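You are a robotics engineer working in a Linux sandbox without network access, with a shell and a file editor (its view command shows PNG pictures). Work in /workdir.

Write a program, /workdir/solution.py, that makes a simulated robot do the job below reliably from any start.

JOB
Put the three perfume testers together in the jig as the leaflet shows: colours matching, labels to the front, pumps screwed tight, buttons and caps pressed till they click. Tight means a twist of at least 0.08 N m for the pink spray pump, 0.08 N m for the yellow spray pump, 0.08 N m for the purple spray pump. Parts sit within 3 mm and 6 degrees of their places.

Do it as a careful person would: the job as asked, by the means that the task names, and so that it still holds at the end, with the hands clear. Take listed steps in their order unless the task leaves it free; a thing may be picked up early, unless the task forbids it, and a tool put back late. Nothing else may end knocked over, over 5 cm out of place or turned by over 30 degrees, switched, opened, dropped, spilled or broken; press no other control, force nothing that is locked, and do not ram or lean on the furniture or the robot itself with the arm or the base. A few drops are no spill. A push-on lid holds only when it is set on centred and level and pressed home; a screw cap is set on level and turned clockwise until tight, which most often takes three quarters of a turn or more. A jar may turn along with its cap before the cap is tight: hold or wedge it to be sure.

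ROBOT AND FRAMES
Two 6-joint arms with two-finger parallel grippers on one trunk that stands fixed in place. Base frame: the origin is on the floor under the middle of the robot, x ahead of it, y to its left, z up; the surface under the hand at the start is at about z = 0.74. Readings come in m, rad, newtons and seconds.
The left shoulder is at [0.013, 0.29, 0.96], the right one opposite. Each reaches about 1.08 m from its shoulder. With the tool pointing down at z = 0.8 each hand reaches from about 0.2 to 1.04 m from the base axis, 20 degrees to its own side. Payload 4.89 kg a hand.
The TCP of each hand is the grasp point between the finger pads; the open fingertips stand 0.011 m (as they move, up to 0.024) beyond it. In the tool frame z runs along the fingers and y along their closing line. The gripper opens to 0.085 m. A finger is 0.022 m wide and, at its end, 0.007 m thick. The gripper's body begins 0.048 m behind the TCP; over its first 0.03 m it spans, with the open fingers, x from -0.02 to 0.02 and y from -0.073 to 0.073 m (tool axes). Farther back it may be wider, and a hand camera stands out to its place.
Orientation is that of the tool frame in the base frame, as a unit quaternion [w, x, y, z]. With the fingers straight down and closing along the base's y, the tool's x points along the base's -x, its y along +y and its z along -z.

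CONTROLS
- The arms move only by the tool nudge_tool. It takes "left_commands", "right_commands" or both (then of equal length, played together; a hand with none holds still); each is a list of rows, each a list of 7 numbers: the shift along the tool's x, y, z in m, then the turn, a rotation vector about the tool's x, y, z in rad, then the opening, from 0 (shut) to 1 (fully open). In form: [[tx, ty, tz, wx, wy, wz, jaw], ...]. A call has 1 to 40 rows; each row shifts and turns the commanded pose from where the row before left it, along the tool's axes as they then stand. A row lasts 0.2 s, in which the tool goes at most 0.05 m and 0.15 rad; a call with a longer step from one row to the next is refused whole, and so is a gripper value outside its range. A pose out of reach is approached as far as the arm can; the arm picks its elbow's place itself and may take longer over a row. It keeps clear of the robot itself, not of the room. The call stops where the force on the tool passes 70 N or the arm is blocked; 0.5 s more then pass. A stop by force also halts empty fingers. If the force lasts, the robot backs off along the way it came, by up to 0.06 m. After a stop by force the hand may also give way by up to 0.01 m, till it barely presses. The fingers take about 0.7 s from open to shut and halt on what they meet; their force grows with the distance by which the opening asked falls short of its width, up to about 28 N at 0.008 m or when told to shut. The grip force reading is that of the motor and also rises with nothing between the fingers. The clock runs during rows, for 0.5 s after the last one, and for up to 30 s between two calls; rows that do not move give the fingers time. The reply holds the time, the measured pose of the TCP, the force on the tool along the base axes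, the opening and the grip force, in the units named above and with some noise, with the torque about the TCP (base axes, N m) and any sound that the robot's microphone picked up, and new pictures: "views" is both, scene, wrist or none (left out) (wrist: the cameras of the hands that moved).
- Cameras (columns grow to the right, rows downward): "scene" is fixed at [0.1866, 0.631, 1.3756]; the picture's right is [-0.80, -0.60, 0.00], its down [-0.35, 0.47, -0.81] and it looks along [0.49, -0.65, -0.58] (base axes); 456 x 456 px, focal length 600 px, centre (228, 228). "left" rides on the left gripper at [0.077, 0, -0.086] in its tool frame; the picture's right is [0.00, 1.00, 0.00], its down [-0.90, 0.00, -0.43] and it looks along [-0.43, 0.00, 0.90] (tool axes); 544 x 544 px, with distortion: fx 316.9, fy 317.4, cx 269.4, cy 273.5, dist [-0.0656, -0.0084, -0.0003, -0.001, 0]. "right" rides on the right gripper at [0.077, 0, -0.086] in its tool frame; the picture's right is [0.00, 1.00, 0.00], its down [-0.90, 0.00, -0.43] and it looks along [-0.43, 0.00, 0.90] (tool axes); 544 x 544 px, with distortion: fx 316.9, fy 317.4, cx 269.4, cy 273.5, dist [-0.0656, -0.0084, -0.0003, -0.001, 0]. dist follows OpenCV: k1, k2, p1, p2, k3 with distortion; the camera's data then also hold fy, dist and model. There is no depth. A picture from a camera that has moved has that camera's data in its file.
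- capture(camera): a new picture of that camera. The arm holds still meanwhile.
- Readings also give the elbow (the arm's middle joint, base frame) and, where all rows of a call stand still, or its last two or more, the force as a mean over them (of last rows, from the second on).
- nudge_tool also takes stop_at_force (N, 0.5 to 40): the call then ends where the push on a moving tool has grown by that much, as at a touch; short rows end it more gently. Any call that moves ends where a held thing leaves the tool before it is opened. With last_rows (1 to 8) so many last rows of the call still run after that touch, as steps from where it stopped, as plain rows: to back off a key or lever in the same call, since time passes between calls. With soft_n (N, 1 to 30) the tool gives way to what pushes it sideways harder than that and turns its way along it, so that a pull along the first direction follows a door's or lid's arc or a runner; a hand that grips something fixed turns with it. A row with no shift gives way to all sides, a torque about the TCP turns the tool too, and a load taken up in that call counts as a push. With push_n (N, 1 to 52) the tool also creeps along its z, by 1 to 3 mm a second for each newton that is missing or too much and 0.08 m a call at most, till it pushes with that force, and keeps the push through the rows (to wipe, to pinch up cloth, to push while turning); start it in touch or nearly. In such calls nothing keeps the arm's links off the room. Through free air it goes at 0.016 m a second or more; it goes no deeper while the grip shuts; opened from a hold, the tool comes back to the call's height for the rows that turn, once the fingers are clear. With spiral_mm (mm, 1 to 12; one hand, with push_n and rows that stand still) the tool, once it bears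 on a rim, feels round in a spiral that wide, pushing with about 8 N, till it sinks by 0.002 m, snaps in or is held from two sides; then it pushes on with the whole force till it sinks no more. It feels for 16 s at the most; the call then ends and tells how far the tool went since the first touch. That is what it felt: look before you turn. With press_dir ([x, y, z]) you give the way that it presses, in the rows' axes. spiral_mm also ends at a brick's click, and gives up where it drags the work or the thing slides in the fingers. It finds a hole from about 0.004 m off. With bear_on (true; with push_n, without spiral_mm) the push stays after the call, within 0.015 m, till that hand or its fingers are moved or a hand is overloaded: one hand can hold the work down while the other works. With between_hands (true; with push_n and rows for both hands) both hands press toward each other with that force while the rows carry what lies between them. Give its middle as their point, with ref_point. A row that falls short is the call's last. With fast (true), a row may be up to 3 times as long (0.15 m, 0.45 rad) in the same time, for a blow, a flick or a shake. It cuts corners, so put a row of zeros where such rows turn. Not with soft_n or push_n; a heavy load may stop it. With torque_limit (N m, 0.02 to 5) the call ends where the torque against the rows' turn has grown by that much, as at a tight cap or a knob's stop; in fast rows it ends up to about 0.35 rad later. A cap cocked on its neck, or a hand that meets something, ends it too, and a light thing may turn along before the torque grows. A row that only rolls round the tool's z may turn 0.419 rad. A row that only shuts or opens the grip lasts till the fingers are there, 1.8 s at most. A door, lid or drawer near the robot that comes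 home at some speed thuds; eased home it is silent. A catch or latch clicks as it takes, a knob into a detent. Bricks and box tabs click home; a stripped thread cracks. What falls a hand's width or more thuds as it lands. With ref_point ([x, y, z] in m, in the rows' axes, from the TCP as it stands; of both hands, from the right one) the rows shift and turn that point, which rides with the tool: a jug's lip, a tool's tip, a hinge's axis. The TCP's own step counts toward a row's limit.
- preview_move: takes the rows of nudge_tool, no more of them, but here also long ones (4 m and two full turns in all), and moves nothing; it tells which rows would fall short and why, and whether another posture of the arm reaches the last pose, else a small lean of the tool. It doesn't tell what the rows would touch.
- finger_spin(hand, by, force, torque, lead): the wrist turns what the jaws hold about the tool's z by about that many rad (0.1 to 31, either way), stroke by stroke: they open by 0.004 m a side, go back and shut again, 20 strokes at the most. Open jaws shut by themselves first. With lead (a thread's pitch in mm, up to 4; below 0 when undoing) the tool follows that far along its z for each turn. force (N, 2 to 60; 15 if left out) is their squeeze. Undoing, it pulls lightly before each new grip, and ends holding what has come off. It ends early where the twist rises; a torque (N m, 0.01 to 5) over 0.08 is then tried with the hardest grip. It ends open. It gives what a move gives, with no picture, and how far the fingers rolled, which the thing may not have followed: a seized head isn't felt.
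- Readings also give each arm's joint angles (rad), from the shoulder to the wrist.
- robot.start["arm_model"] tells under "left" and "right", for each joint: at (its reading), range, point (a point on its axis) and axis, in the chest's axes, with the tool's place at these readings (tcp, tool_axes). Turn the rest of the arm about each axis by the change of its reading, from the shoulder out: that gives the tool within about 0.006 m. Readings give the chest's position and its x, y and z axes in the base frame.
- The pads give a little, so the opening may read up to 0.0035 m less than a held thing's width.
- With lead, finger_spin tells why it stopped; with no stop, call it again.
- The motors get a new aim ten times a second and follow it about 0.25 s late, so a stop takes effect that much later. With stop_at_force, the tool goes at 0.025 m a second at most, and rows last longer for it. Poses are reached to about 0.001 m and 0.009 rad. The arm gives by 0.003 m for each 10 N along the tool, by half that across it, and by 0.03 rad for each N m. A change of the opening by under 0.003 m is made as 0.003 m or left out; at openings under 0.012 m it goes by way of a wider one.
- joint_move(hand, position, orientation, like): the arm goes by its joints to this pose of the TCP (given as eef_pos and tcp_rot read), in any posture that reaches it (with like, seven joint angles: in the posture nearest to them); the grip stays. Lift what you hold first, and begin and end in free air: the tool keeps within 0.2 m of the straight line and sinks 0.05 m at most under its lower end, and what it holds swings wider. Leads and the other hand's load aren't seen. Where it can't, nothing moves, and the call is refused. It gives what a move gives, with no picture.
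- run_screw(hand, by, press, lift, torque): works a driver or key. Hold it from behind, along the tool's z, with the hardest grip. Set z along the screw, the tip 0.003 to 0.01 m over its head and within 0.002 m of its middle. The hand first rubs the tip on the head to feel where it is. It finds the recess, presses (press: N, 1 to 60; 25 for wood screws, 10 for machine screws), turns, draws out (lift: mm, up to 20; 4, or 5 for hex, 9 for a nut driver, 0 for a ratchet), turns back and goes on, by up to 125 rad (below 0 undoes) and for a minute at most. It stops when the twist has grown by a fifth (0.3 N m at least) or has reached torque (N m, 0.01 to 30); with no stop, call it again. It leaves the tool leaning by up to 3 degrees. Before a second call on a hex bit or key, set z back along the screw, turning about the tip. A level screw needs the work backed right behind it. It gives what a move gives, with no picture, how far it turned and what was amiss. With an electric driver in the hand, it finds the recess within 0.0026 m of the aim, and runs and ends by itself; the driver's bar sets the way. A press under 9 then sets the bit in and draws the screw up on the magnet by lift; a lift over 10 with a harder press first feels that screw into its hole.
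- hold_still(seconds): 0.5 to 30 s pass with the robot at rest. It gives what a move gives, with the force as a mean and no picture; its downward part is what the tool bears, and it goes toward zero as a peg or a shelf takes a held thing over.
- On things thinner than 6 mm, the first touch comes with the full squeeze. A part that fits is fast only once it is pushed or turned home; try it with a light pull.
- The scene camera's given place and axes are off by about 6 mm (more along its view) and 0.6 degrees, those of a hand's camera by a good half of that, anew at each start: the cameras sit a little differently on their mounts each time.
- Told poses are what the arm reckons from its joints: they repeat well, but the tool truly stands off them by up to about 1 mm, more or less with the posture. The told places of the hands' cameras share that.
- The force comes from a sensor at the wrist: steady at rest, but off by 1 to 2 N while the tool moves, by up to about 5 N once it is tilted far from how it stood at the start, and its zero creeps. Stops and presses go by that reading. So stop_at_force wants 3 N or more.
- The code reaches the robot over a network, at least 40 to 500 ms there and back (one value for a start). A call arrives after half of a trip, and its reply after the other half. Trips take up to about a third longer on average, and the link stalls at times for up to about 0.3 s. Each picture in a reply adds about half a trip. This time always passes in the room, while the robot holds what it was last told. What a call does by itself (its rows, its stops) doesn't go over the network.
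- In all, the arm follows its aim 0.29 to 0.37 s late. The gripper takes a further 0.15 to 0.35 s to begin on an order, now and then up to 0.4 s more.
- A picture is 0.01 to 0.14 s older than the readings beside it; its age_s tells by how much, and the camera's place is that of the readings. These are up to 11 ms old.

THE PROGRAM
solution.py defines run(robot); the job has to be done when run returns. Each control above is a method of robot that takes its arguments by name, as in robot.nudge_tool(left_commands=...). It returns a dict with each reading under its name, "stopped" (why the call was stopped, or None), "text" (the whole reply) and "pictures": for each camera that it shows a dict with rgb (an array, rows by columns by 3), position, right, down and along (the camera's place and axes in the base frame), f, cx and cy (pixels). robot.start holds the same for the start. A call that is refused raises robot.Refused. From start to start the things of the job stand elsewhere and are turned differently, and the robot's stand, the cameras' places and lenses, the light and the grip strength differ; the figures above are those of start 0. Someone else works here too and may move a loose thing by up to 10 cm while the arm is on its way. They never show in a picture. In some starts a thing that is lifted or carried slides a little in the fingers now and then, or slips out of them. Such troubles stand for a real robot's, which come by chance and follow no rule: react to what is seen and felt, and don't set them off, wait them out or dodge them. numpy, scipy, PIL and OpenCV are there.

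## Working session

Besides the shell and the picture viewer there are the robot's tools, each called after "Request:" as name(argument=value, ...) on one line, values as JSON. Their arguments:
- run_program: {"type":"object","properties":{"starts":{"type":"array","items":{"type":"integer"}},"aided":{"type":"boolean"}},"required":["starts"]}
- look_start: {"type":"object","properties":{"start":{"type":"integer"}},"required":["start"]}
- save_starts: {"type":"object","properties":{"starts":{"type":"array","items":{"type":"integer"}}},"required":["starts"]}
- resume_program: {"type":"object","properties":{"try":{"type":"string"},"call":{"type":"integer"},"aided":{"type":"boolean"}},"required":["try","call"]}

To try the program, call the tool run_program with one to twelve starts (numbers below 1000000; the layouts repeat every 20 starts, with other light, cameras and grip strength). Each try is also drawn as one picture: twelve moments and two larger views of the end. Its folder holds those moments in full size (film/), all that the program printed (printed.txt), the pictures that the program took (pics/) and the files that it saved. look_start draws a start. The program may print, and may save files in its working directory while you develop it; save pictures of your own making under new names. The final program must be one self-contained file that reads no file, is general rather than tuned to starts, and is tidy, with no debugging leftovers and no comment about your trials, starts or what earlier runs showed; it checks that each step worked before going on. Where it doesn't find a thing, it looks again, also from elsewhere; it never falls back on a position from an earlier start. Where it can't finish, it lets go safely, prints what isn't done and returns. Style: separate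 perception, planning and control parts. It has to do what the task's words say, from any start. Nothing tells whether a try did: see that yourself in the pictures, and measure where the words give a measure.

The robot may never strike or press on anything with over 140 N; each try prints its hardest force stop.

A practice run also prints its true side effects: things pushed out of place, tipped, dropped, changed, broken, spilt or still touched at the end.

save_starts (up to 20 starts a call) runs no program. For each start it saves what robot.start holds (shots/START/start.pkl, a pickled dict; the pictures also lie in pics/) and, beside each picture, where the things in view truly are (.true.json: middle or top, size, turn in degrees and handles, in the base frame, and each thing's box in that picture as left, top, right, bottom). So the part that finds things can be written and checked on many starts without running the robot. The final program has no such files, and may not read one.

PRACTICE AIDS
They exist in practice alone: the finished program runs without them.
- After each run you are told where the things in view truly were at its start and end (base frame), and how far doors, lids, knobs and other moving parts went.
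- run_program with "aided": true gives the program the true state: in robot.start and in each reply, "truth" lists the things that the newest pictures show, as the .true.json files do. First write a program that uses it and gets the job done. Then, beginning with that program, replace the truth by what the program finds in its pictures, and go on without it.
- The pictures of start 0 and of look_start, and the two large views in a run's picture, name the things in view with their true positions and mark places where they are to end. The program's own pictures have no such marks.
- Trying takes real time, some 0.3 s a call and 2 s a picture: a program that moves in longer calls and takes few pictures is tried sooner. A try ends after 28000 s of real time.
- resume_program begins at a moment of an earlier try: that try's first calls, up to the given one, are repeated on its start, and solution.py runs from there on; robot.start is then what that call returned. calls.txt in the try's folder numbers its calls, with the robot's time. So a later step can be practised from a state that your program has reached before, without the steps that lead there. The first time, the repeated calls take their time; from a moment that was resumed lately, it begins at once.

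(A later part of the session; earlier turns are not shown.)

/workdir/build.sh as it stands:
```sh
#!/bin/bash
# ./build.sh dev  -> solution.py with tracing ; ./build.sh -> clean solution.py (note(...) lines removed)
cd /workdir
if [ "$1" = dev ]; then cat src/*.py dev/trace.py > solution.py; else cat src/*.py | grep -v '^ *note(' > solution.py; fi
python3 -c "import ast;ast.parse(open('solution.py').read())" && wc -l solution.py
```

```bash
cd /workdir && cat src/50_job.py; cat dev/trace.py dev/x_drop.py dev/t_drop.py dev/lib.py dev/ed.py
```

```text
# ---------------------------------------------------------------------------
# The job
# ---------------------------------------------------------------------------

TIGHT = 0.13  # N m; the job asks for 0.08
THREAD = 9.0  # a pump that is tight after less of a turn than this has jammed
TOUCH = 5  # N
ATTEMPTS = 8


class Job:
    def __init__(self, robot):
        self.world = World()
        self.planner = Planner(self.world)
        self.hands = Hands(robot, self.planner)
        self.scout = Scout(self.world, self.planner, self.hands)

    def pick(self, part, grasp):
        """Homes in on a part by the hand's camera, grips it and lifts it."""
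        arm = self.hands.use(grasp.hand)
        self.hands.travel(raised(grasp.stance, HOVER), grasp.opening)
        self.scout.pictures = []
        for within in (0.008, 0.002):
            above = arm.look()
            part.pose = self.scout.follow(part, [above], within)
            note("hover", part, part.pose, above)
            stance = self.planner.adjusted(grasp, part)
            arm.settle(raised(stance, HOVER), 0.0008)
        if self.scout.notice_moves([above], but=part):
            raise Setback("another part has been moved")
        if arm.press(stance, 6):
            part.lose()
            raise Setback("the fingers met something")
        arm.settle(stance, 0.001)
        between = arm.look()
        self.scout.follow(part, [between], 0.003)
        part.pose = self.scout.follow(part, [above, between], 0.003)
        note("last", part, part.pose, between)
        if not self.hands.grip(part):
            part.lose()
            raise Setback("the fingers did not close on it")
        note("shut", part, self.hands.hold, arm.look())
        arm.rise(max(HOVER, 0.02 - part.kind.lowest), rest=2)
        self.check_hold()

    def check_hold(self):
        """Looks at the held part; gives the picture, and whether the part has slid."""
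        hands = self.hands
        hands.check_grip()
        picture = hands.arm.look()
        note("was", hands.held, hands.hold, picture)
        hands.hold, slid = in_hand(picture, hands.held, hands.hold)
        note("held", hands.held, hands.hold, slid, picture)
        return picture, slid

    def set_down(self):
        """Puts the held part where it can be picked up again."""
        hands, arm, part = self.hands, self.hands.arm, self.hands.held
        for _ in range(3):
            stance = self.planner.way_station(arm.hand, part, hands.hold, arm.tool.p)
            if stance is None:
                raise Setback("there is no place to set it down")
            hands.travel(raised(stance, max(0.03, 0.015 - part.kind.lowest)))
            if not self.check_hold()[1]:
                break
        arm.settle(arm.stance, 0.0006)
        arm.press(raised(stance, -0.008), 3)
        hands.release(tool_pose(stance) @ hands.hold)
        arm.rise(HOVER)

    def bring_over(self, part):
        """Brings the held part over its tester; gives the seat as it is seen from there."""
        for _ in range(3):
            stance, cost = self.planner.fitting(self.hands.arm.hand, part, self.hands.hold)
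            if not np.isfinite(cost):
                raise Setback("it can't be fitted as it is held")
            self.hands.travel(raised(stance, part.kind.entry + SIGHTING))
            picture, slid = self.check_hold()
            if not slid:
                break
        note("sight", part, seat_seen(picture, part, self.world).p - self.world.seat(part).p)
        return seat_seen(picture, part, self.world)

    def lower(self, part, stance):
        """Lowers the held part until it touches, and presses it home if it went in there."""
        arm, kind = self.hands.arm, part.kind
        arm.press(raised(stance, -0.008), TOUCH)
        self.hands.check_grip()
        inside = arm.tool.p[2] - stance[2] < kind.inside
        note("touch", part, arm.tool.p[2] - stance[2], arm.clicked)
        if not kind.push:
            return inside
        for force in (kind.push, 1.5 * kind.push):
            if inside and not arm.clicked:
                arm.press(raised(arm.stance, -0.016), force)
                note("push", part, arm.tool.p[2] - stance[2], arm.clicked)
        return arm.clicked

    def insert(self, part):
        """Puts the held part on its tester; where it catches, taps round for the way in."""
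        hands, arm, kind = self.hands, self.hands.arm, part.kind
        arm.clicked = False
        for phase, count in enumerate((5, 14, 28)):
            seat, yaw = self.bring_over(part), arm.stance[3]
            for number, (ahead, aside, twist) in enumerate(taps(kind, count, phase)):
                aim = seat.moved(turn(yaw * Z) @ (ahead, aside, 0.0), twist * Z)
                stance = self.planner.seatings(arm.hand, part, hands.hold, aim, yaw)[0]
                if number == 0:
                    arm.settle(raised(stance, kind.entry + 0.005), 0.0005)
                else:
                    clear = raised(arm.stance, 0.005)
                    arm.go([clear, raised(stance, clear[2] - stance[2])])
                if self.lower(part, stance):
                    return hands.release(seat)
        raise Setback("it would not go in")

    def screw(self, pump):
        """Turns a pump that sits on its bottle's neck until it is tight."""
        arm, loose = self.hands.arm, pump.pose.moved(0.004 * Z)
        arm.settle(self.planner.grasp_stances(pump, loose, np.array(arm.stance[3]), np.array(0.0)), 0.0008)
        turned, undone = 0.0, False
        for _ in range(5):
            rolled, tight = arm.spin(20, force=20, torque=TIGHT, lead=2)
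            note("spin", pump, rolled, tight)
            turned += rolled
            if tight and (turned > THREAD or undone):
                return
            if tight:
                arm.spin(-turned - 1, force=40, lead=-2)
                turned, undone = 0.0, True
        raise Setback("it did not come tight")

    def assemble(self, part):
        """One attempt to take a part to its tester, or at least to a better place."""
        self.scout.locate(part)
        self.scout.orient(part)
        grasp = self.planner.grasp(part)
        if grasp is None:
            part.lose()
            raise Setback("no grasp reaches it")
        note("grasp", part, grasp.hand, grasp.stance, grasp.opening, grasp.direct)
        self.planner.tried.append((part, grasp))
        self.pick(part, grasp)
        if not grasp.direct:
            return self.set_down()
        self.insert(part)
        if part.kind is PUMP:
            self.screw(part)
        self.hands.arm.rise(0.06, rest=2)
        self.scout.confirm(part)
        part.fitted = True

    def empty_hand(self):
        """After a setback: puts down what is still held."""
        try:
            self.hands.check_grip()
            if self.hands.held:
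                self.set_down()
        except Setback as setback:
            print(f"  {setback}")
            if self.hands.held:
                raise

    def fit_part(self, part):
        for _ in range(ATTEMPTS):
            try:
                self.assemble(part)
            except Setback as setback:
                print(f"{part}: {setback}")
                self.empty_hand()
            if part.fitted:
                return
        raise Setback(f"the {part} could not be fitted")

    def run(self):
        try:
            self.hands.raise_both()
            self.scout.take_stock()
            for part in self.world.parts:
                self.fit_part(part)
        except Setback as setback:
            print(f"Stopping: {setback}")
        try:
            self.hands.park()
        except Setback as setback:
            print(f"The hand is not parked: {setback}")
        undone = [str(part) for part in self.world.parts if not part.fitted]
        print("Not done: " + ", ".join(undone) if undone else "All three testers are together.")


def run(robot):
    Job(robot).run()


# ======== development only ========
import pickle, traceback, builtins, time as _time
np.set_printoptions(precision=4, suppress=True, linewidth=200)
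_LOG=[]; _NOTES=[]; _S={'n':0,'t':0,'truth':[],'job':None}
def _out(*a):
    with open('out.txt','a') as f: builtins.print(f"[{_S['n']} {_S['t']:.0f}s]",*a,file=f)
def print(*a):
    _out('>>',*a); builtins.print(*a)
def _things(r):
    t=r.get('truth') or []
    return t.get('things',[]) if isinstance(t,dict) else t
_COLS={'rose':'pink','mimosa':'yellow','violet':'purple','spray':'white'}
def _true(part,pose,T=None):
    T=[t for t in (T or _S['truth']) if t['name'].endswith(part.kind.name) and _COLS.get(t['name'].split()[0],t['name'].split()[0])==part.colour]
    if not T or pose is None: return 'no truth'
    lo=min(s.low for s in part.kind.solids); hi=max(s.high for s in part.kind.solids); c=pose((lo+hi)/2*Z)
    t=min(T,key=lambda t:norm(c-t['centre']))
    s=f"err {((c-t['centre'])*1000).round(1)} tilt {np.degrees(np.arccos(np.clip(pose.axis[2],-1,1))):.0f}/{t['tilt']}"
    if part.kind is BOTTLE: s+=f" dyaw {wrap(np.degrees(pose.yaw)-t['yaw']-90,360):.0f}"
    elif t['tilt']>45: s+=f" dyaw {wrap(np.degrees(heading(pose.axis))-t['yaw'],360):.0f}"
    return s
def note(what,*a):
    if what=='survey':
        W=a[0]; T=[t for e in _LOG if e['call']=='capture' for t in _things(e['reply'])]
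        for f,p in W.fixtures.items(): _out(f.name,p.p,round(p.yaw,4))
        for h,arm in _S['job'].hands.arms.items(): _out('seat',h,arm.camera.seat.p*1000,turn_vector(arm.camera.seat.R)*1000)
        for p in W.parts: _out('  ',p,p.pose and p.pose.p.round(3),_true(p,p.pose,T))
        _NOTES.append((_S['n'],what,{f.name:(p.p,p.R) for f,p in W.fixtures.items()},{h:(arm.camera.seat.p,arm.camera.seat.R,arm.camera.table_tint) for h,arm in _S['job'].hands.arms.items()}))
        return
    part=a[0]; o=[]; pic=a[-1] if isinstance(a[-1],Picture) else None
    for x in a[1:]:
        if isinstance(x,Picture): continue
        if isinstance(x,Pose):
            if what in('held','shut','was'): o.append(f"[{(x.p*1000).round(1)} {np.degrees(np.arctan2(x.axis[0],-x.axis[2])):.1f} {_true(part,pic.tool@x)}]")
            else: o.append(_true(part,x))
        else: o.append(round(x,4) if isinstance(x,float) else x)
    if what=='done': o.append(_true(part,part.pose))
    if what!='was': _out(what,part.tester,part.kind.name,*o)
    _NOTES.append((_S['n'],what,part.kind.name,part.tester,part.pose and (part.pose.p,part.pose.R),[(x.p,x.R) for x in a[1:] if isinstance(x,Pose)]))
class _Spy:
    def __init__(s,robot): s._r=robot; s.start=robot.start; s.Refused=robot.Refused
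    def __getattr__(s,name):
        def call(**k):
            r=getattr(s._r,name)(**k); _S['n']+=1; _S['t']=r.get('time_s',_S['t'])
            if _things(r): _S['truth']=_things(r)
            _LOG.append({'n':_S['n'],'call':name,'args':k,'reply':{q:(v if q!='pictures' else {h:{a:b for a,b in p.items() if a!='rgb'} for h,p in v.items()}) for q,v in r.items()}})
            extra=[l for l in r['text'].split('\n') if l and not l.startswith(('left_','right_','chest','time_s','left joints','right joints','stopped in row','fingers rolled','strokes','stops so far'))]
            if name!='capture' and extra and extra!=['heard: snap']: _out('   !',name,[e[:200] for e in extra])
            elif r.get('stopped') and 'as was asked' not in r['stopped']: _out('   !',name,r['stopped'])
            return r
        return call
def run(robot):
    t0=_time.process_time()
    try:
        _S['job']=Job(_Spy(robot)); _S['job'].run()
    except Exception: _out(traceback.format_exc()); builtins.print('CRASH')
    _out('cpu',round(_time.process_time()-t0))
    pickle.dump({'log':_LOG,'notes':_NOTES,'mounts':{h:(a.camera.mount.p,a.camera.mount.R) for h,a in _S['job'].hands.arms.items()}},open('trace.pkl','wb'))


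def _drop(job,rng):
    hands=job.hands; arm=hands.arm; part=hands.held
    spots=np.stack(np.mgrid[0.42:0.7:0.03,-0.4:0.45:0.03,TABLE:TABLE:1j],-1).reshape(-1,3)
    d=job.world.distance(spots+0.01*Z,(part,)); cost=norm(spots-arm.tool.p)-3*np.minimum(d,0.12)+rng.uniform(0,0.1,len(d)); s=spots[cost.argmin()]
    st=arm.stance.copy(); st[:2]=s[:2]; st[2]=max(st[2],0.86+(0.05 if part.kind is PUMP else 0.03 if part.kind is BOTTLE else 0))
    hands.travel(st); a=rng.uniform(0,6.28)
    arm.opening=part.kind.width+0.03
    arm.move(st+[0.08*np.cos(a),0.08*np.sin(a),0,0,0],step=0.016,rest=3)
    part.lose(arm.tool@hands.hold); part.lost_at=s; hands.held=None
def _run(self):
    rng=np.random.default_rng(int(self.hands.arm.reply['left_eef_pos'][0]*1e4))
    self.hands.raise_both(); self.scout.take_stock()
    arm=self.hands.arm
    for rows in ([[0,0,0.05,0,0,0,1]],[[-0.9,0,0,0,0,0,1],[0,0,0.05,0,0,0,1]],[[0.3,-0.2,0,0,0,0,1],[0.2,0,0,0,0,0,1]]):
        r=arm.robot.preview_move(**{arm.hand+'_commands':rows}); _out('PREVIEW',{k:v for k,v in r.items() if k!='truth'})
    for part in self.world.parts[3:]+self.world.parts[:3]:
        try:
            self.scout.orient(part); g=self.planner.pickings(part,part.pose)[0][1]; self.pick(part,g); _drop(self,rng)
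            self.scout.look_at(np.r_[part.lost_at[:2],TABLE+0.08],np.pi,0.25)
            known=[p.middle() for p in self.world.parts if p.pose]
            T=[t for t in _S['truth'] if t['name'].endswith(part.kind.name) and _COLS.get(t['name'].split()[0],t['name'].split()[0])==part.colour and min(norm(np.array(known)-t['centre']))>0.02]
            t=min(T,key=lambda t:norm(t['centre']-part.lost_at)); _out('LANDED',part,t,round(norm((t['centre']-part.lost_at)[:2]),3)); c=np.array(t['centre'])
            note('dropped',part)
            for side in (np.pi/2,-np.pi/2): self.scout.look_at(np.r_[part.lost_at[:2],TABLE+0.08],side,0.25)
            for side in np.radians(t['yaw'])+np.array([0,np.pi]): self.scout.look_at(c,side,0.8)
            note('looked',part)
            part.pose=upright(c[0],c[1],TABLE); part.fitted=True
        except (Setback,ValueError) as e: _out('skip',part,repr(e)); self.hands.held=None
Job.run=_run
exec(open('dev/lib.py').read())
from t_slides import true_of, mid
import time
ims=[]
for run in sys.argv[1:]:
  T=Trace(run); W=T.world(); L=[l for l in open(f'runs/{run}/out.txt') if 'LANDED' in l]
  sv=[T.pic(n) for n in T.shots[:8]]
  for p in W.parts: p.pose=find_part(sv,p,W,False)
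  for l,a,b in zip(L,[n for n in T.notes if n[1]=='dropped'],[n for n in T.notes if n[1]=='looked']):
    t=eval(l[l.index('{'):l.index('}')+1]); part=W.part(KIND[a[2]],a[3]); part.pose=None
    ns=[n for n in T.shots if a[0]<=n<=b[0]]; V=[T.pic(n) for n in ns]
    t0=time.time(); pose=find_part(V[:3],part,W); dt=time.time()-t0
    if pose is None: pose=find_part(V,part,W); dt=-1
    if pose is None: print(run,part,'NOT FOUND',t['tilt']); part.pose=upright(*t['centre'][:2],TABLE); continue
    part.pose=pose; e=(pose(mid(part.kind))-t['centre'])*1000
    rel=[end_relief(V,W,part,q) for q in (pose,end_over_end(part,pose))] if part.kind in(CAP,BUTTON) else ''
    print(run,a[2],a[3],'tilt',round(np.degrees(np.arccos(pose.axis[2]))),t['tilt'],e.round(1),f'{dt:.1f}s',[r and round(r,2) for r in rel],[tuple(np.round(agreement([P],part.kind.shown(pose),part.tones,pose),2).tolist()) for P in V[:3]])
    if pose.lies and part.kind is not CAP or t['tilt']>100: ims.append(crop(V[-1] if t['tilt']<100 else V[1],part.kind.shown(pose),part.tones,pose,S=60,z=2,txt=run[4:]))
mont(ims,6,'v/a.png')
import sys,glob,os; sys.path[:0]=['/workdir/dev','/workdir']
for f in sorted(glob.glob('/workdir/src/*.py')): exec(compile(open(f).read(),f,'exec'))
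from data import *; from mont import mont
np.set_printoptions(precision=4, suppress=True, linewidth=170)
def q2R(q): return Rotation.from_quat([q[1],q[2],q[3],q[0]]).as_matrix()
def pics(run):
    cams={}; out=[]
    for h,p,r,T in load(run):
        cams.setdefault(h,Camera()).learn_mount(Pose(np.array(r[h+'_eef_pos']),q2R(r[h+'_tcp_rot'])),p)
        P=Picture(p,cams[h],r[h+'_finger_gap']); P.hand=h; P.raw=p['rgb']; P.truth=T; out.append(P)
    return out
COL={'table':(60,30,0),'white':(255,255,255),'wood':(0,80,140),'yellow':(0,255,255),'pink':(60,60,255),'purple':(255,0,150)}
def classes(P):
    im=sum(likeness(c,P.rgb)[...,None]*np.array(v) for c,v in COL.items())
    im[P.clear<1]=(0,90,0); return np.clip(im,0,255).astype(np.uint8)
class Trace:
    def __init__(s,run):
        s.run=run; d=pickle.load(open(f'/workdir/runs/{run}/trace.pkl','rb')); s.log={e['n']:e for e in d['log']}; s.notes=d['notes']
        s.cams={h:Camera() for h in HANDS}; s.fix={}
        for h in HANDS: s.cams[h].mount=Pose(*d['mounts'][h]) if 'mounts' in d else s.mount0(h)
        for n in s.notes:
            if n[1]=='survey':
                s.survey_n=n[0]; s.fix={f:Pose(*n[2][f.name]) for f in (JIG,BLOCK,LEAFLET) if f.name in n[2]}
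                for h,(p,R,t) in n[3].items(): c=s.cams[h]; c.seat=Pose(p,R); c.table_tint=t; c.calibrated=True
        s.shots=[n for n,e in s.log.items() if e['call']=='capture']
        fs=sorted((f for f in glob.glob(f'/workdir/runs/{run}/pics/*.png') if '/000_' not in f),key=lambda f:int(os.path.basename(f).split('_')[0])); s.files=dict(zip(s.shots,fs))
    def mount0(s,h):
        n=[n for n,e in s.log.items() if e['call']=='capture' and e['args']['camera']==h][0]; r=s.log[n-1]['reply']
        return Pose(np.array(r[h+'_eef_pos']),q2R(r[h+'_tcp_rot'])).inverse()@told_pose(s.log[n]['reply']['pictures'][h])
    def pic(s,n):
        e=s.log[n]; h=e['args']['camera']; m=n
        while 'left_eef_pos' not in s.log[m]['reply']: m-=1
        r=s.log[m]['reply']; shot=dict(e['reply']['pictures'][h])
        f=s.files[n]
        shot['rgb']=cv2.imread(f)[...,::-1].copy()
        P=Picture(shot,s.cams[h],r[h+'_finger_gap']); P.hand=h; P.raw=shot['rgb']; P.truth=things(e['reply']); P.n=n
        return P
    def recal(s):
        cal=[s.pic(n) for n in s.shots if n<=s.survey_n]; js=[]
        for h in HANDS:
            c=s.cams[h]; c.seat=Pose(np.zeros(3),np.eye(3)); c.calibrated=False; V=[p for p in cal if p.hand==h]; [p.refresh() for p in V]
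            js.append(calibrate(c,V,s.fix[JIG])); c.calibrated=True
        s.fix[JIG]=upright(*(js[0].p+js[1].p)/2,(js[0].yaw+js[1].yaw)/2); return s
    def world(s):
        W=World(); W.fixtures=dict(s.fix); return W
KIND={k.name:k for k in KINDS}
def crop(P,pieces,col,pose,S=60,z=3,cls=False,txt=''):
    c=P.project(pose(pieces[0].vertices.mean(0))); im=cv2.getRectSubPix(classes(P) if cls else P.raw[...,::-1].copy(),(2*S+1,2*S+1),(float(c[0]),float(c[1])))
    im=cv2.resize(im,None,fx=z,fy=z,interpolation=cv2.INTER_CUBIC)
    for pc in pieces:
        e=find_edges(P,pc,col,pose,3)
        for u,s,f,o in zip(P.project(e.points),e.seen,e.found,e.offsets):
            cv2.circle(im,tuple(int(round(x)) for x in (u-c+S+.5)*z-.5),1,(0,255,0) if f and abs(o)<1.5 else (0,0,255) if s else (255,0,0),-1)
    cv2.putText(im,str(txt),(3,14),0,.5,(255,255,255))
    return im
def sub(path,old,new,count=1):
    path='/workdir/'+path
    s=open(path).read(); assert s.count(old)>=1,(path,old); open(path,'w').write(s.replace(old,new,count))
```

```bash
cd /workdir && ./build.sh && sed -i 's/np.arccos(pose.axis\[2\])/np.arccos(np.clip(pose.axis[2],-1,1))/' dev/t_drop.py && ls runs | grep 013 && time python3 dev/t_drop.py 013_start2 013_start18 013_start4 013_start14
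```

```text
1590 solution.py
013_start14
013_start18
013_start2
013_start4
013_start2 pump pink tilt 90 90 [0.8 1.  0.5] 0.3s [] [(0.0, 0.0), (1.0, 0.88), (1.0, 0.93)]
013_start2 pump purple tilt 90 90 [0.8 0.8 0.5] 0.3s [] [(1.0, 0.95), (1.0, 0.98), (1.0, 0.95)]
013_start2 button pink tilt 0 0 [-0.2  0.7  0. ] 0.3s [None, np.float64(0.1)] [(1.0, 0.72), (1.0, 0.89), (1.0, 0.72)]
013_start2 button yellow tilt 0 0 [-0.5  0.2  0. ] 0.4s [None, np.float64(0.12)] [(1.0, 0.78), (1.0, 0.78), (1.0, 0.83)]
013_start2 button purple tilt 0 0 [0.1 0.3 0. ] 0.3s [None, np.float64(0.11)] [(1.0, 0.89), (1.0, 0.78), (1.0, 0.72)]
013_start2 cap pink tilt 90 90 [ 1.  -0.  -0.5] 0.1s [None, None] [(1.0, 1.0), (1.0, 1.0), (1.0, 1.0)]
013_start2 cap yellow tilt 90 90 [ 1.3  0.  -0.5] 0.1s [None, None] [(1.0, 1.0), (1.0, 1.0), (1.0, 1.0)]
013_start2 cap purple tilt 90 90 [ 2.2 -0.2 -0.5] 0.1s [None, np.float64(0.15)] [(1.0, 0.98), (1.0, 1.0), (0.0, 0.0)]
013_start2 bottle pink tilt 0 0 [ 1.2 -0.2  0. ] 0.3s [] [(1.0, 0.88), (1.0, 0.97), (1.0, 0.95)]
013_start2 bottle yellow tilt 0 0 [ 1.5 -0.5  0. ] 0.2s [] [(1.0, 0.85), (1.0, 0.93), (1.0, 0.85)]
013_start2 bottle purple tilt 90 90 [ 0.3 -0.4  0. ] -1.0s [] [(1.0, 0.59), (1.0, 0.75), (1.0, 0.75)]
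013_start18 pump pink tilt 90 90 [0.6 0.6 0.5] 0.4s [] [(1.0, 0.94), (1.0, 0.96), (0.0, 0.0)]
013_start18 pump yellow tilt 90 90 [1.6 0.  0.5] 0.2s [] [(1.0, 0.97), (1.0, 0.8), (1.0, 0.84)]
013_start18 pump purple tilt 90 90 [0.5 0.7 0.5] 0.2s [] [(1.0, 0.91), (1.0, 0.93), (1.0, 0.85)]
013_start18 button pink tilt 90 90 [ 1.   0.5 -0.5] 0.3s [None, None] [(1.0, 0.95), (1.0, 1.0), (1.0, 0.68)]
013_start18 button yellow tilt 90 90 [ 1.2  0.7 -0.5] 0.3s [None, None] [(1.0, 1.0), (1.0, 1.0), (1.0, 1.0)]
013_start18 button purple tilt 0 0 [ 0.9 -0.2  0. ] 0.3s [None, np.float64(0.07)] [(1.0, 1.0), (1.0, 0.68), (1.0, 0.61)]
013_start18 cap pink tilt 90 90 [ 0.9 -0.4 -0.5] 0.1s [None, None] [(1.0, 1.0), (1.0, 1.0), (1.0, 1.0)]
013_start18 cap yellow tilt 0 180 [0.5 0.2 0.5] 0.1s [None, np.float64(1.5)] [(1.0, 1.0), (1.0, 1.0), (1.0, 1.0)]
013_start18 cap purple tilt 90 90 [ 0.6 -0.8 -0.5] 0.1s [None, np.float64(0.12)] [(1.0, 1.0), (1.0, 1.0), (0.0, 0.0)]
013_start18 bottle pink tilt 0 0 [ 0.7 -0.1  0. ] 0.2s [] [(1.0, 0.92), (1.0, 1.0), (1.0, 0.79)]
013_start18 bottle yellow tilt 90 90 [0.5 0.1 0. ] 0.2s [] [(1.0, 0.96), (1.0, 0.77), (1.0, 0.73)]
013_start18 bottle purple tilt 0 0 [0.7 0.3 0. ] 0.2s [] [(1.0, 0.9), (1.0, 0.75), (1.0, 0.94)]
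013_start4 pump pink tilt 90 90 [-0.6 -0.6  0.5] 1.3s [] [(1.0, 0.95), (1.0, 0.96), (1.0, 0.95)]
013_start4 pump yellow tilt 90 90 [-1.  -0.5  0.5] 0.3s [] [(1.0, 0.95), (1.0, 0.83), (1.0, 0.94)]
013_start4 pump purple tilt 90 90 [-0.2 -0.3  0.5] 0.4s [] [(1.0, 0.98), (1.0, 0.99), (1.0, 0.97)]
013_start4 button pink tilt 0 180 [0.4 0.1 0. ] 0.5s [None, np.float64(0.64)] [(1.0, 0.78), (1.0, 1.0), (1.0, 0.71)]
013_start4 button yellow tilt 0 0 [ 214.3 -124.5    0. ] 0.7s [None, np.float64(0.1)] [(1.0, 1.0), (1.0, 0.94), (1.0, 1.0)]
013_start4 button purple tilt 0 0 [-0.8 -0.2  0. ] 0.7s [None, np.float64(0.18)] [(1.0, 0.79), (1.0, 0.73), (1.0, 0.81)]
013_start4 cap pink tilt 90 90 [ 0.5 -0.  -0.5] 0.1s [None, None] [(1.0, 1.0), (1.0, 1.0), (1.0, 1.0)]
013_start4 cap yellow tilt 90 90 [ 1.2 -0.2 -0.5] 0.1s [None, np.float64(0.2)] [(0.37, 1.0), (1.0, 1.0), (1.0, 1.0)]
013_start4 cap purple tilt 90 90 [ 1.5 -0.4 -0.5] 0.1s [None, None] [(1.0, 1.0), (1.0, 1.0), (1.0, 1.0)]
013_start4 bottle pink tilt 0 0 [ 0.5 -0.3  0. ] 0.2s [] [(1.0, 1.0), (1.0, 0.98), (1.0, 1.0)]
013_start4 bottle yellow tilt 90 90 [0.9 0.2 0. ] 0.3s [] [(1.0, 0.81), (1.0, 0.77), (1.0, 0.7)]
013_start4 bottle purple tilt 0 0 [ 0.3 -0.4  0. ] 0.3s [] [(1.0, 0.83), (1.0, 0.86), (1.0, 0.85)]
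013_start14 pump pink tilt 90 90 [1.4 0.8 0.5] 0.5s [] [(1.0, 0.98), (1.0, 0.98), (0.0, 0.0)]
013_start14 pump yellow tilt 90 90 [1.6 0.6 0.5] 0.2s [] [(1.0, 0.99), (1.0, 0.97), (1.0, 0.9)]
013_start14 pump purple tilt 90 90 [0.6 0.8 0.5] 0.4s [] [(1.0, 0.97), (1.0, 0.93), (1.0, 0.98)]
013_start14 button pink tilt 0 0 [0.7 1.3 0. ] 0.2s [None, np.float64(0.07)] [(1.0, 0.72), (1.0, 0.89), (1.0, 0.72)]
013_start14 button yellow tilt 0 0 [0.9 1.3 0. ] 0.2s [None, np.float64(0.1)] [(1.0, 0.78), (1.0, 0.89), (1.0, 0.83)]
013_start14 button purple tilt 0 0 [0.4 0.5 0. ] 0.4s [None, np.float64(0.06)] [(1.0, 0.83), (1.0, 0.83), (1.0, 1.0)]
013_start14 cap pink tilt 90 90 [-0.5 -0.4 -0.5] 0.1s [None, None] [(1.0, 1.0), (1.0, 1.0), (1.0, 0.89)]
013_start14 cap yellow tilt 90 90 [-0.3 -0.3 -0.5] 0.1s [None, None] [(1.0, 1.0), (1.0, 1.0), (1.0, 0.98)]
013_start14 cap purple tilt 90 90 [0.2 0.5 0.5] 0.1s [np.float64(0.14), None] [(1.0, 1.0), (0.21, 0.43), (1.0, 1.0)]
013_start14 bottle pink tilt 90 90 [-0.2  0.6  0. ] 0.3s [] [(1.0, 0.8), (1.0, 0.84), (1.0, 0.78)]
013_start14 bottle yellow tilt 90 90 [-0.2  1.   0. ] 0.3s [] [(1.0, 0.79), (1.0, 0.83), (1.0, 0.79)]
real	0m31.209s
user	0m29.501s
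sys	0m0.540s
```

```bash
cd /workdir; cat runs/013_start2/out.txt | grep -n PREVIEW | cut -c1-600
```

```text
19:[48 89s] PREVIEW {'stopped': None, 'text': 'every row is in reach', 'every row is in reach': '', 'pictures': {}}
21:[49 89s] PREVIEW {'stopped': None, 'text': 'left hand would fall short: row 1, 2 (row 1: joint 3 at its end (1 is at the shoulder); short by 0.542 m and 0.0 rad; no clear posture reaches the last pose from here)', 'left hand would fall short': 'row 1, 2 (row 1: joint 3 at its end (1 is at the shoulder); short by 0.542 m and 0.0 rad; no clear posture reaches the last pose from here)', 'pictures': {}}
23:[50 89s] PREVIEW {'stopped': None, 'text': 'every row is in reach', 'every row is in reach': '', 'pictures': {}}
```

View /workdir/v/a.png

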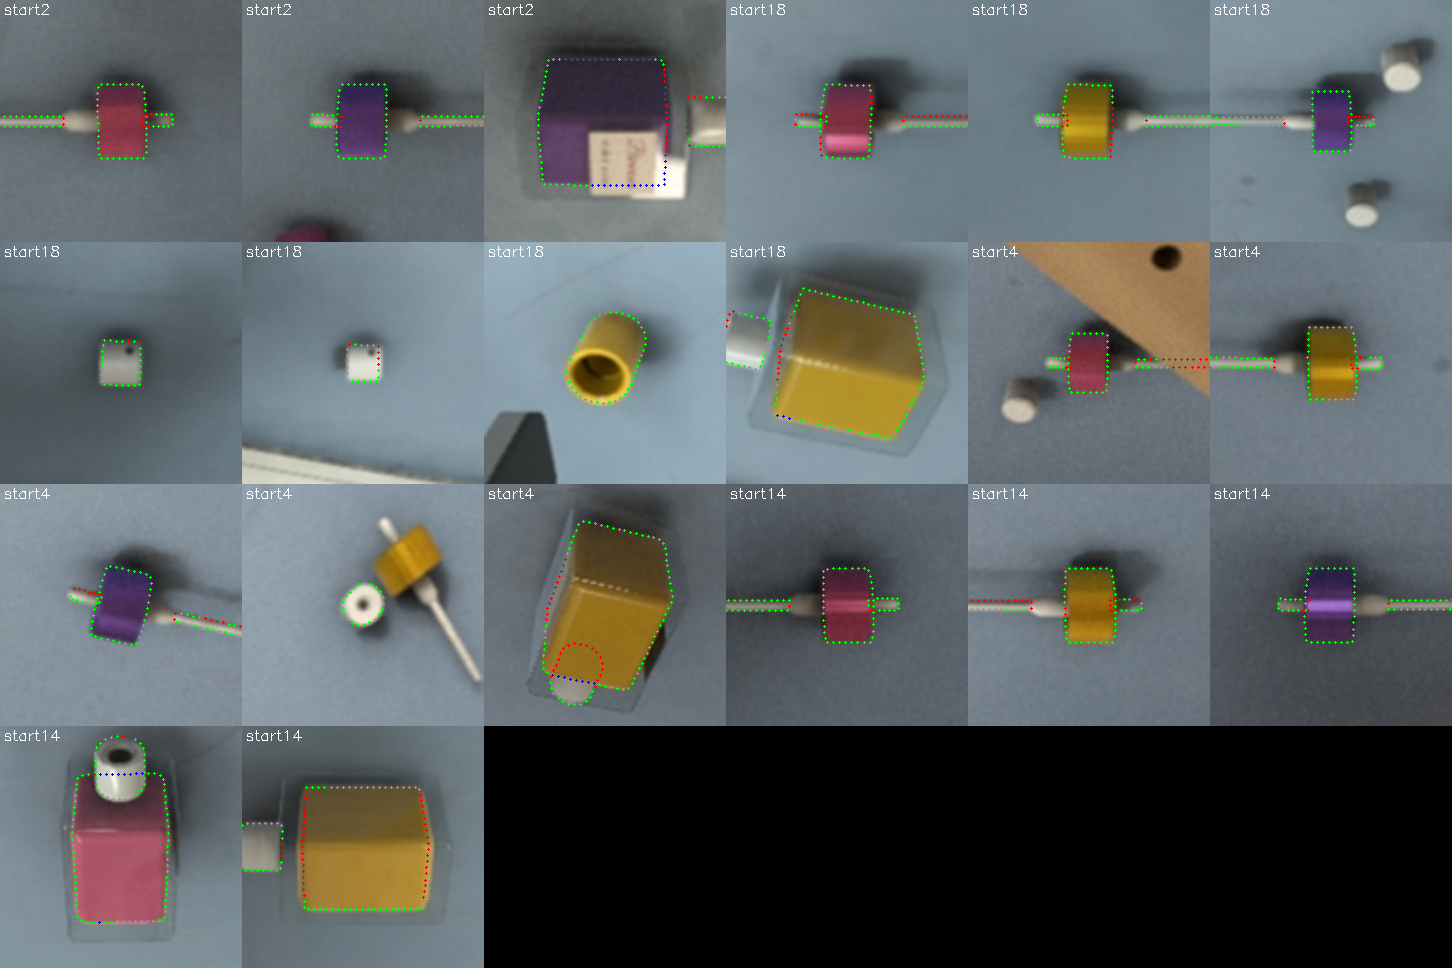

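```bash
cd /workdir && grep -h LANDED runs/013_start*/out.txt | cut -c1-220; grep -h "skip" runs/013_start*/out.txt; tail -30 runs/012_start13/out.txt | cut -c1-260
```

```text
[68 129s] LANDED pump of the pink tester {'name': 'pink spray pump', 'centre': [0.614, -0.532, 0.752], 'size': [0.025, 0.025, 0.076], 'yaw': -15.0, 'tilt': 90, 'foot_top_z': [0.734, 0.77]} 0.193
[93 179s] LANDED pump of the yellow tester {'name': 'yellow spray pump', 'centre': [0.579, -0.369, 0.752], 'size': [0.025, 0.025, 0.076], 'yaw': -146.0, 'tilt': 90, 'foot_top_z': [0.734, 0.77]} 0.111
[117 227s] LANDED pump of the purple tester {'name': 'purple spray pump', 'centre': [0.686, -0.354, 0.752], 'size': [0.025, 0.025, 0.076], 'yaw': -41.0, 'tilt': 90, 'foot_top_z': [0.737, 0.767]} 0.015
[141 270s] LANDED button of the pink tester {'name': 'spray button', 'centre': [0.413, -0.015, 0.747], 'size': [0.015, 0.015, 0.014], 'yaw': -59.0, 'tilt': 0, 'foot_top_z': [0.74, 0.754]} 0.009
[165 314s] LANDED button of the yellow tester {'name': 'spray button', 'centre': [0.427, -0.133, 0.747], 'size': [0.015, 0.015, 0.014], 'yaw': 91.0, 'tilt': 0, 'foot_top_z': [0.74, 0.754]} 0.008
[189 362s] LANDED button of the purple tester {'name': 'spray button', 'centre': [0.511, -0.297, 0.747], 'size': [0.015, 0.015, 0.014], 'yaw': -114.0, 'tilt': 0, 'foot_top_z': [0.74, 0.754]} 0.047
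[218 426s] LANDED cap of the pink tester {'name': 'pink tester cap', 'centre': [0.71, 0.233, 0.757], 'size': [0.033, 0.033, 0.041], 'yaw': -1.0, 'tilt': 90, 'foot_top_z': [0.736, 0.778]} 0.034
[246 486s] LANDED cap of the yellow tester {'name': 'yellow tester cap', 'centre': [0.418, 0.441, 0.757], 'size': [0.033, 0.033, 0.041], 'yaw': 179.0, 'tilt': 90, 'foot_top_z': [0.733, 0.78]} 0.045
[270 536s] LANDED cap of the purple tester {'name': 'purple tester cap', 'centre': [0.612, 0.458, 0.756], 'size': [0.033, 0.033, 0.041], 'yaw': 153.0, 'tilt': 90, 'foot_top_z': [0.736, 0.776]} 0.173
[294 587s] LANDED bottle of the pink tester {'name': 'rose tester bottle', 'centre': [0.525, 0.223, 0.76], 'size': [0.04, 0.04, 0.074], 'yaw': -148.0, 'tilt': 90, 'foot_top_z': [0.74, 0.78]} 0.092
[322 645s] LANDED bottle of the yellow tester {'name': 'mimosa tester bottle', 'centre': [0.77, 0.307, 0.76], 'size': [0.04, 0.04, 0.074], 'yaw': 39.0, 'tilt': 90, 'foot_top_z': [0.74, 0.78]} 0.091
[68 120s] LANDED pump of the pink tester {'name': 'pink spray pump', 'centre': [0.525, -0.387, 0.752], 'size': [0.025, 0.025, 0.076], 'yaw': -165.0, 'tilt': 90, 'foot_top_z': [0.734, 0.77]} 0.239
[93 166s] LANDED pump of the yellow tester {'name': 'yellow spray pump', 'centre': [0.385, -0.147, 0.752], 'size': [0.025, 0.025, 0.076], 'yaw': -108.0, 'tilt': 90, 'foot_top_z': [0.737, 0.767]} 0.037
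[117 208s] LANDED pump of the purple tester {'name': 'purple spray pump', 'centre': [0.53, -0.235, 0.752], 'size': [0.025, 0.025, 0.076], 'yaw': -148.0, 'tilt': 90, 'foot_top_z': [0.737, 0.767]} 0.049
[141 251s] LANDED button of the pink tester {'name': 'spray button', 'centre': [0.443, -0.294, 0.748], 'size': [0.015, 0.015, 0.014], 'yaw': -28.0, 'tilt': 90, 'foot_top_z': [0.738, 0.757]} 0.028
[165 292s] LANDED button of the yellow tester {'name': 'spray button', 'centre': [0.719, -0.138, 0.748], 'size': [0.015, 0.015, 0.014], 'yaw': 15.0, 'tilt': 90, 'foot_top_z': [0.738, 0.757]} 0.048
[187 325s] LANDED button of the purple tester {'name': 'spray button', 'centre': [0.513, -0.291, 0.747], 'size': [0.015, 0.015, 0.014], 'yaw': -82.0, 'tilt': 0, 'foot_top_z': [0.74, 0.754]} 0.06
[212 369s] LANDED cap of the pink tester {'name': 'pink tester cap', 'centre': [0.537, 0.214, 0.757], 'size': [0.033, 0.033, 0.041], 'yaw': -21.0, 'tilt': 90, 'foot_top_z': [0.734, 0.779]} 0.037
[236 408s] LANDED cap of the yellow tester {'name': 'yellow tester cap', 'centre': [0.332, 0.177, 0.76], 'size': [0.033, 0.033, 0.041], 'yaw': 36.0, 'tilt': 180, 'foot_top_z': [0.74, 0.781]} 0.143
[260 454s] LANDED cap of the purple tester {'name': 'purple tester cap', 'centre': [0.448, -0.121, 0.757], 'size': [0.033, 0.033, 0.041], 'yaw': -172.0, 'tilt': 90, 'foot_top_z': [0.736, 0.777]} 0.203
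[292 519s] LANDED bottle of the pink tester {'name': 'rose tester bottle', 'centre': [0.68, 0.366, 0.777], 'size': [0.04, 0.04, 0.074], 'yaw': 104.0, 'tilt': 0, 'foot_top_z': [0.74, 0.814]} 0.026
[316 565s] LANDED bottle of the yellow tester {'name': 'mimosa tester bottle', 'centre': [0.471, 0.133, 0.76], 'size': [0.04, 0.04, 0.074], 'yaw': 170.0, 'tilt': 90, 'foot_top_z': [0.74, 0.78]} 0.086
[344 617s] LANDED bottle of the purple tester {'name': 'violet tester bottle', 'centre': [0.649, 0.212, 0.777], 'size': [0.04, 0.04, 0.074], 'yaw': 30.0, 'tilt': 0, 'foot_top_z': [0.74, 0.814]} 0.021
[67 118s] LANDED pump of the pink tester {'name': 'pink spray pump', 'centre': [0.461, -0.355, 0.752], 'size': [0.025, 0.025, 0.076], 'yaw': -103.0, 'tilt': 90, 'foot_top_z': [0.737, 0.767]} 0.204
[104 174s] LANDED pump of the purple tester {'name': 'purple spray pump', 'centre': [0.566, -0.317, 0.752], 'size': [0.025, 0.025, 0.076], 'yaw': -123.0, 'tilt': 90, 'foot_top_z': [0.734, 0.77]} 0.041
[128 215s] LANDED button of the pink tester {'name': 'spray button', 'centre': [0.68, -0.398, 0.747], 'size': [0.015, 0.015, 0.014], 'yaw': -78.0, 'tilt': 0, 'foot_top_z': [0.74, 0.754]} 0.02
[153 256s] LANDED button of the yellow tester {'name': 'spray button', 'centre': [0.478, -0.132, 0.747], 'size': [0.015, 0.015, 0.014], 'yaw': 23.0, 'tilt': 0, 'foot_top_z': [0.74, 0.754]} 0.003
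[177 296s] LANDED button of the purple tester {'name': 'spray button', 'centre': [0.665, -0.223, 0.747], 'size': [0.015, 0.015, 0.014], 'yaw': -170.0, 'tilt': 0, 'foot_top_z': [0.74, 0.754]} 0.006
[202 342s] LANDED cap of the pink tester {'name': 'pink tester cap', 'centre': [0.575, 0.284, 0.757], 'size': [0.033, 0.033, 0.041], 'yaw': -162.0, 'tilt': 90, 'foot_top_z': [0.739, 0.774]} 0.036
[226 385s] LANDED cap of the yellow tester {'name': 'yellow tester cap', 'centre': [0.697, 0.375, 0.757], 'size': [0.033, 0.033, 0.041], 'yaw': -155.0, 'tilt': 90, 'foot_top_z': [0.738, 0.775]} 0.036
[250 429s] LANDED cap of the purple tester {'name': 'purple tester cap', 'centre': [0.518, -0.094, 0.757], 'size': [0.033, 0.033, 0.041], 'yaw': 62.0, 'tilt': 90, 'foot_top_z': [0.735, 0.778]} 0.237
[276 482s] LANDED bottle of the pink tester {'name': 'rose tester bottle', 'centre': [0.672, 0.224, 0.777], 'size': [0.04, 0.04, 0.074], 'yaw': -66.0, 'tilt': 0, 'foot_top_z': [0.74, 0.814]} 0.013
[300 522s] LANDED bottle of the yellow tester {'name': 'mimosa tester bottle', 'centre': [0.491, 0.177, 0.777], 'size': [0.04, 0.04, 0.074], 'yaw': 18.0, 'tilt': 0, 'foot_top_z': [0.74, 0.814]} 0.013
[328 576s] LANDED bottle of the purple tester {'name': 'violet tester bottle', 'centre': [0.394, 0.029, 0.76], 'size': [0.04, 0.04, 0.074], 'yaw': 106.0, 'tilt': 90, 'foot_top_z': [0.74, 0.78]} 0.089
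[67 131s] LANDED pump of the pink tester {'name': 'pink spray pump', 'centre': [0.804, -0.337, 0.752], 'size': [0.025, 0.025, 0.076], 'yaw': -130.0, 'tilt': 90, 'foot_top_z': [0.737, 0.767]} 0.183
[91 177s] LANDED pump of the yellow tester {'name': 'yellow spray pump', 'centre': [0.655, -0.307, 0.752], 'size': [0.025, 0.025, 0.076], 'yaw': 39.0, 'tilt': 90, 'foot_top_z': [0.737, 0.767]} 0.096
[116 228s] LANDED pump of the purple tester {'name': 'purple spray pump', 'centre': [0.567, -0.211, 0.752], 'size': [0.025, 0.025, 0.076], 'yaw': -159.0, 'tilt': 90, 'foot_top_z': [0.737, 0.767]} 0.009
[140 275s] LANDED button of the pink tester {'name': 'spray button', 'centre': [0.625, -0.309, 0.747], 'size': [0.015, 0.015, 0.014], 'yaw': 62.0, 'tilt': 180, 'foot_top_z': [0.74, 0.754]} 0.106
[164 324s] LANDED button of the yellow tester {'name': 'spray button', 'centre': [0.515, -0.095, 0.747], 'size': [0.015, 0.015, 0.014], 'yaw': -102.0, 'tilt': 0, 'foot_top_z': [0.74, 0.754]} 0.007
[188 368s] LANDED button of the purple tester {'name': 'spray button', 'centre': [0.676, -0.073, 0.747], 'size': [0.015, 0.015, 0.014], 'yaw': -123.0, 'tilt': 0, 'foot_top_z': [0.74, 0.754]} 0.118
[213 419s] LANDED cap of the pink tester {'name': 'pink tester cap', 'centre': [0.699, 0.387, 0.757], 'size': [0.033, 0.033, 0.041], 'yaw': -172.0, 'tilt': 90, 'foot_top_z': [0.74, 0.773]} 0.054
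[237 466s] LANDED cap of the yellow tester {'name': 'yellow tester cap', 'centre': [0.439, 0.366, 0.757], 'size': [0.033, 0.033, 0.041], 'yaw': -118.0, 'tilt': 90, 'foot_top_z': [0.738, 0.775]} 0.178
[261 512s] LANDED cap of the purple tester {'name': 'purple tester cap', 'centre': [0.751, 0.371, 0.757], 'size': [0.033, 0.033, 0.041], 'yaw': -120.0, 'tilt': 90, 'foot_top_z': [0.733, 0.78]} 0.171
[285 556s] LANDED bottle of the pink tester {'name': 'rose tester bottle', 'centre': [0.6, 0.184, 0.777], 'size': [0.04, 0.04, 0.074], 'yaw': 41.0, 'tilt': 0, 'foot_top_z': [0.74, 0.814]} 0.016
[312 620s] LANDED bottle of the yellow tester {'name': 'mimosa tester bottle', 'centre': [0.465, 0.057, 0.76], 'size': [0.04, 0.04, 0.074], 'yaw': 162.0, 'tilt': 90, 'foot_top_z': [0.74, 0.78]} 0.084
[340 682s] LANDED bottle of the purple tester {'name': 'violet tester bottle', 'centre': [0.603, 0.022, 0.777], 'size': [0.04, 0.04, 0.074], 'yaw': 80.0, 'tilt': 0, 'foot_top_z': [0.74, 0.814]} 0.004
[332 678s] skip bottle of the purple tester Setback('it is not where it was')
[88 154s] skip pump of the yellow tester Setback('stopped in row 8 (right hand): the held thing left the tool; the commanded pose is now the measured one')
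[374 870s] held yellow button [[ 0.6 -0.5 26.9] -0.2 err [-0.4 -1.  -0.5] tilt 0/0] False
[374 870s] sight yellow button [ 0.0001 -0.0004  0.    ]
[376 874s] touch yellow button -0.0002 True
[379 878s] done yellow button err [-0.4 -0.4  0. ] tilt 0/0
[379 878s] grasp purple button right [ 0.5549 -0.0566  0.7665  0.5238  0.    ] 0.035 True
[381 882s] hover purple button err [ 0.  -1.2  0. ] tilt 0/0
[383 884s] hover purple button err [-0.2 -1.   0. ] tilt 0/0
[387 891s] last purple button err [ 0.  -1.1  0. ] tilt 0/0
[389 893s] shut purple button [[-0.1  0.  26.7] 0.0 err [-0.9 -0.1  0.3] tilt 0/0]
[391 896s] held purple button [[-0.1 -0.2 26.7] 0.0 err [-0.8 -0.9  0.5] tilt 0/0] False
[393 899s] held purple button [[-0.1 -0.4 26.7] 0.0 err [-0.4 -0.4 -0.2] tilt 0/0] False
[393 899s] sight purple button [-0.     -0.0004  0.    ]
[395 903s] touch purple button 0.0001 True
[398 907s] done purple button err [-0.6 -0.4  0. ] tilt 0/0
[403 926s] relief pink cap [np.float64(0.13764440774917597), np.float64(0.7126521062850951)]
[403 926s] grasp pink cap right [0.5307 0.3561 0.7685 3.1761 0.79  ] 0.053 True
[406 937s] hover pink cap err [ 0.6 -0.8  0.5] tilt 90/90 dyaw -180
[408 939s] hover pink cap err [ 0.7 -0.7  0.5] tilt 90/90 dyaw -180
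[412 946s] last pink cap err [ 0.5 -0.6  0.5] tilt 90/90 dyaw -180
[414 948s] shut pink cap [[15.7 -0.  32.4] -44.5 err [ 1.  -0.5 -0.4] tilt 90/90 dyaw 77]
[416 951s] held pink cap [[15.7 -0.3 32.4] -44.5 err [ 0.7 -0.3 -0. ] tilt 90/90 dyaw 77] False
[417 954s]    ! nudge_tool ['right hand out of reach, approached as far as the arm can: row 5 (row 5: the arm would meet the other arm; short by 0.008 m and 0.105 rad)']
[417 954s] >> cap of the pink tester: the right arm fell short
[418 955s]    ! nudge_tool ['right hand out of reach, approached as far as the arm can: row 1 (row 1: the arm would meet the other arm; short by 0.018 m and 0.0 rad)']
[418 955s] >>   the right arm fell short
[418 955s] >> Stopping: the right arm fell short
[419 956s]    ! nudge_tool ['right hand out of reach, approached as far as the arm can: row 1 (row 1: the arm would meet the other arm; short by 0.018 m and 0.0 rad)']
[419 956s] >> The hand is not parked: the right arm fell short
[419 956s] >> Not done: cap of the pink tester, cap of the yellow tester, cap of the purple tester
[419 956s] cpu 10
```

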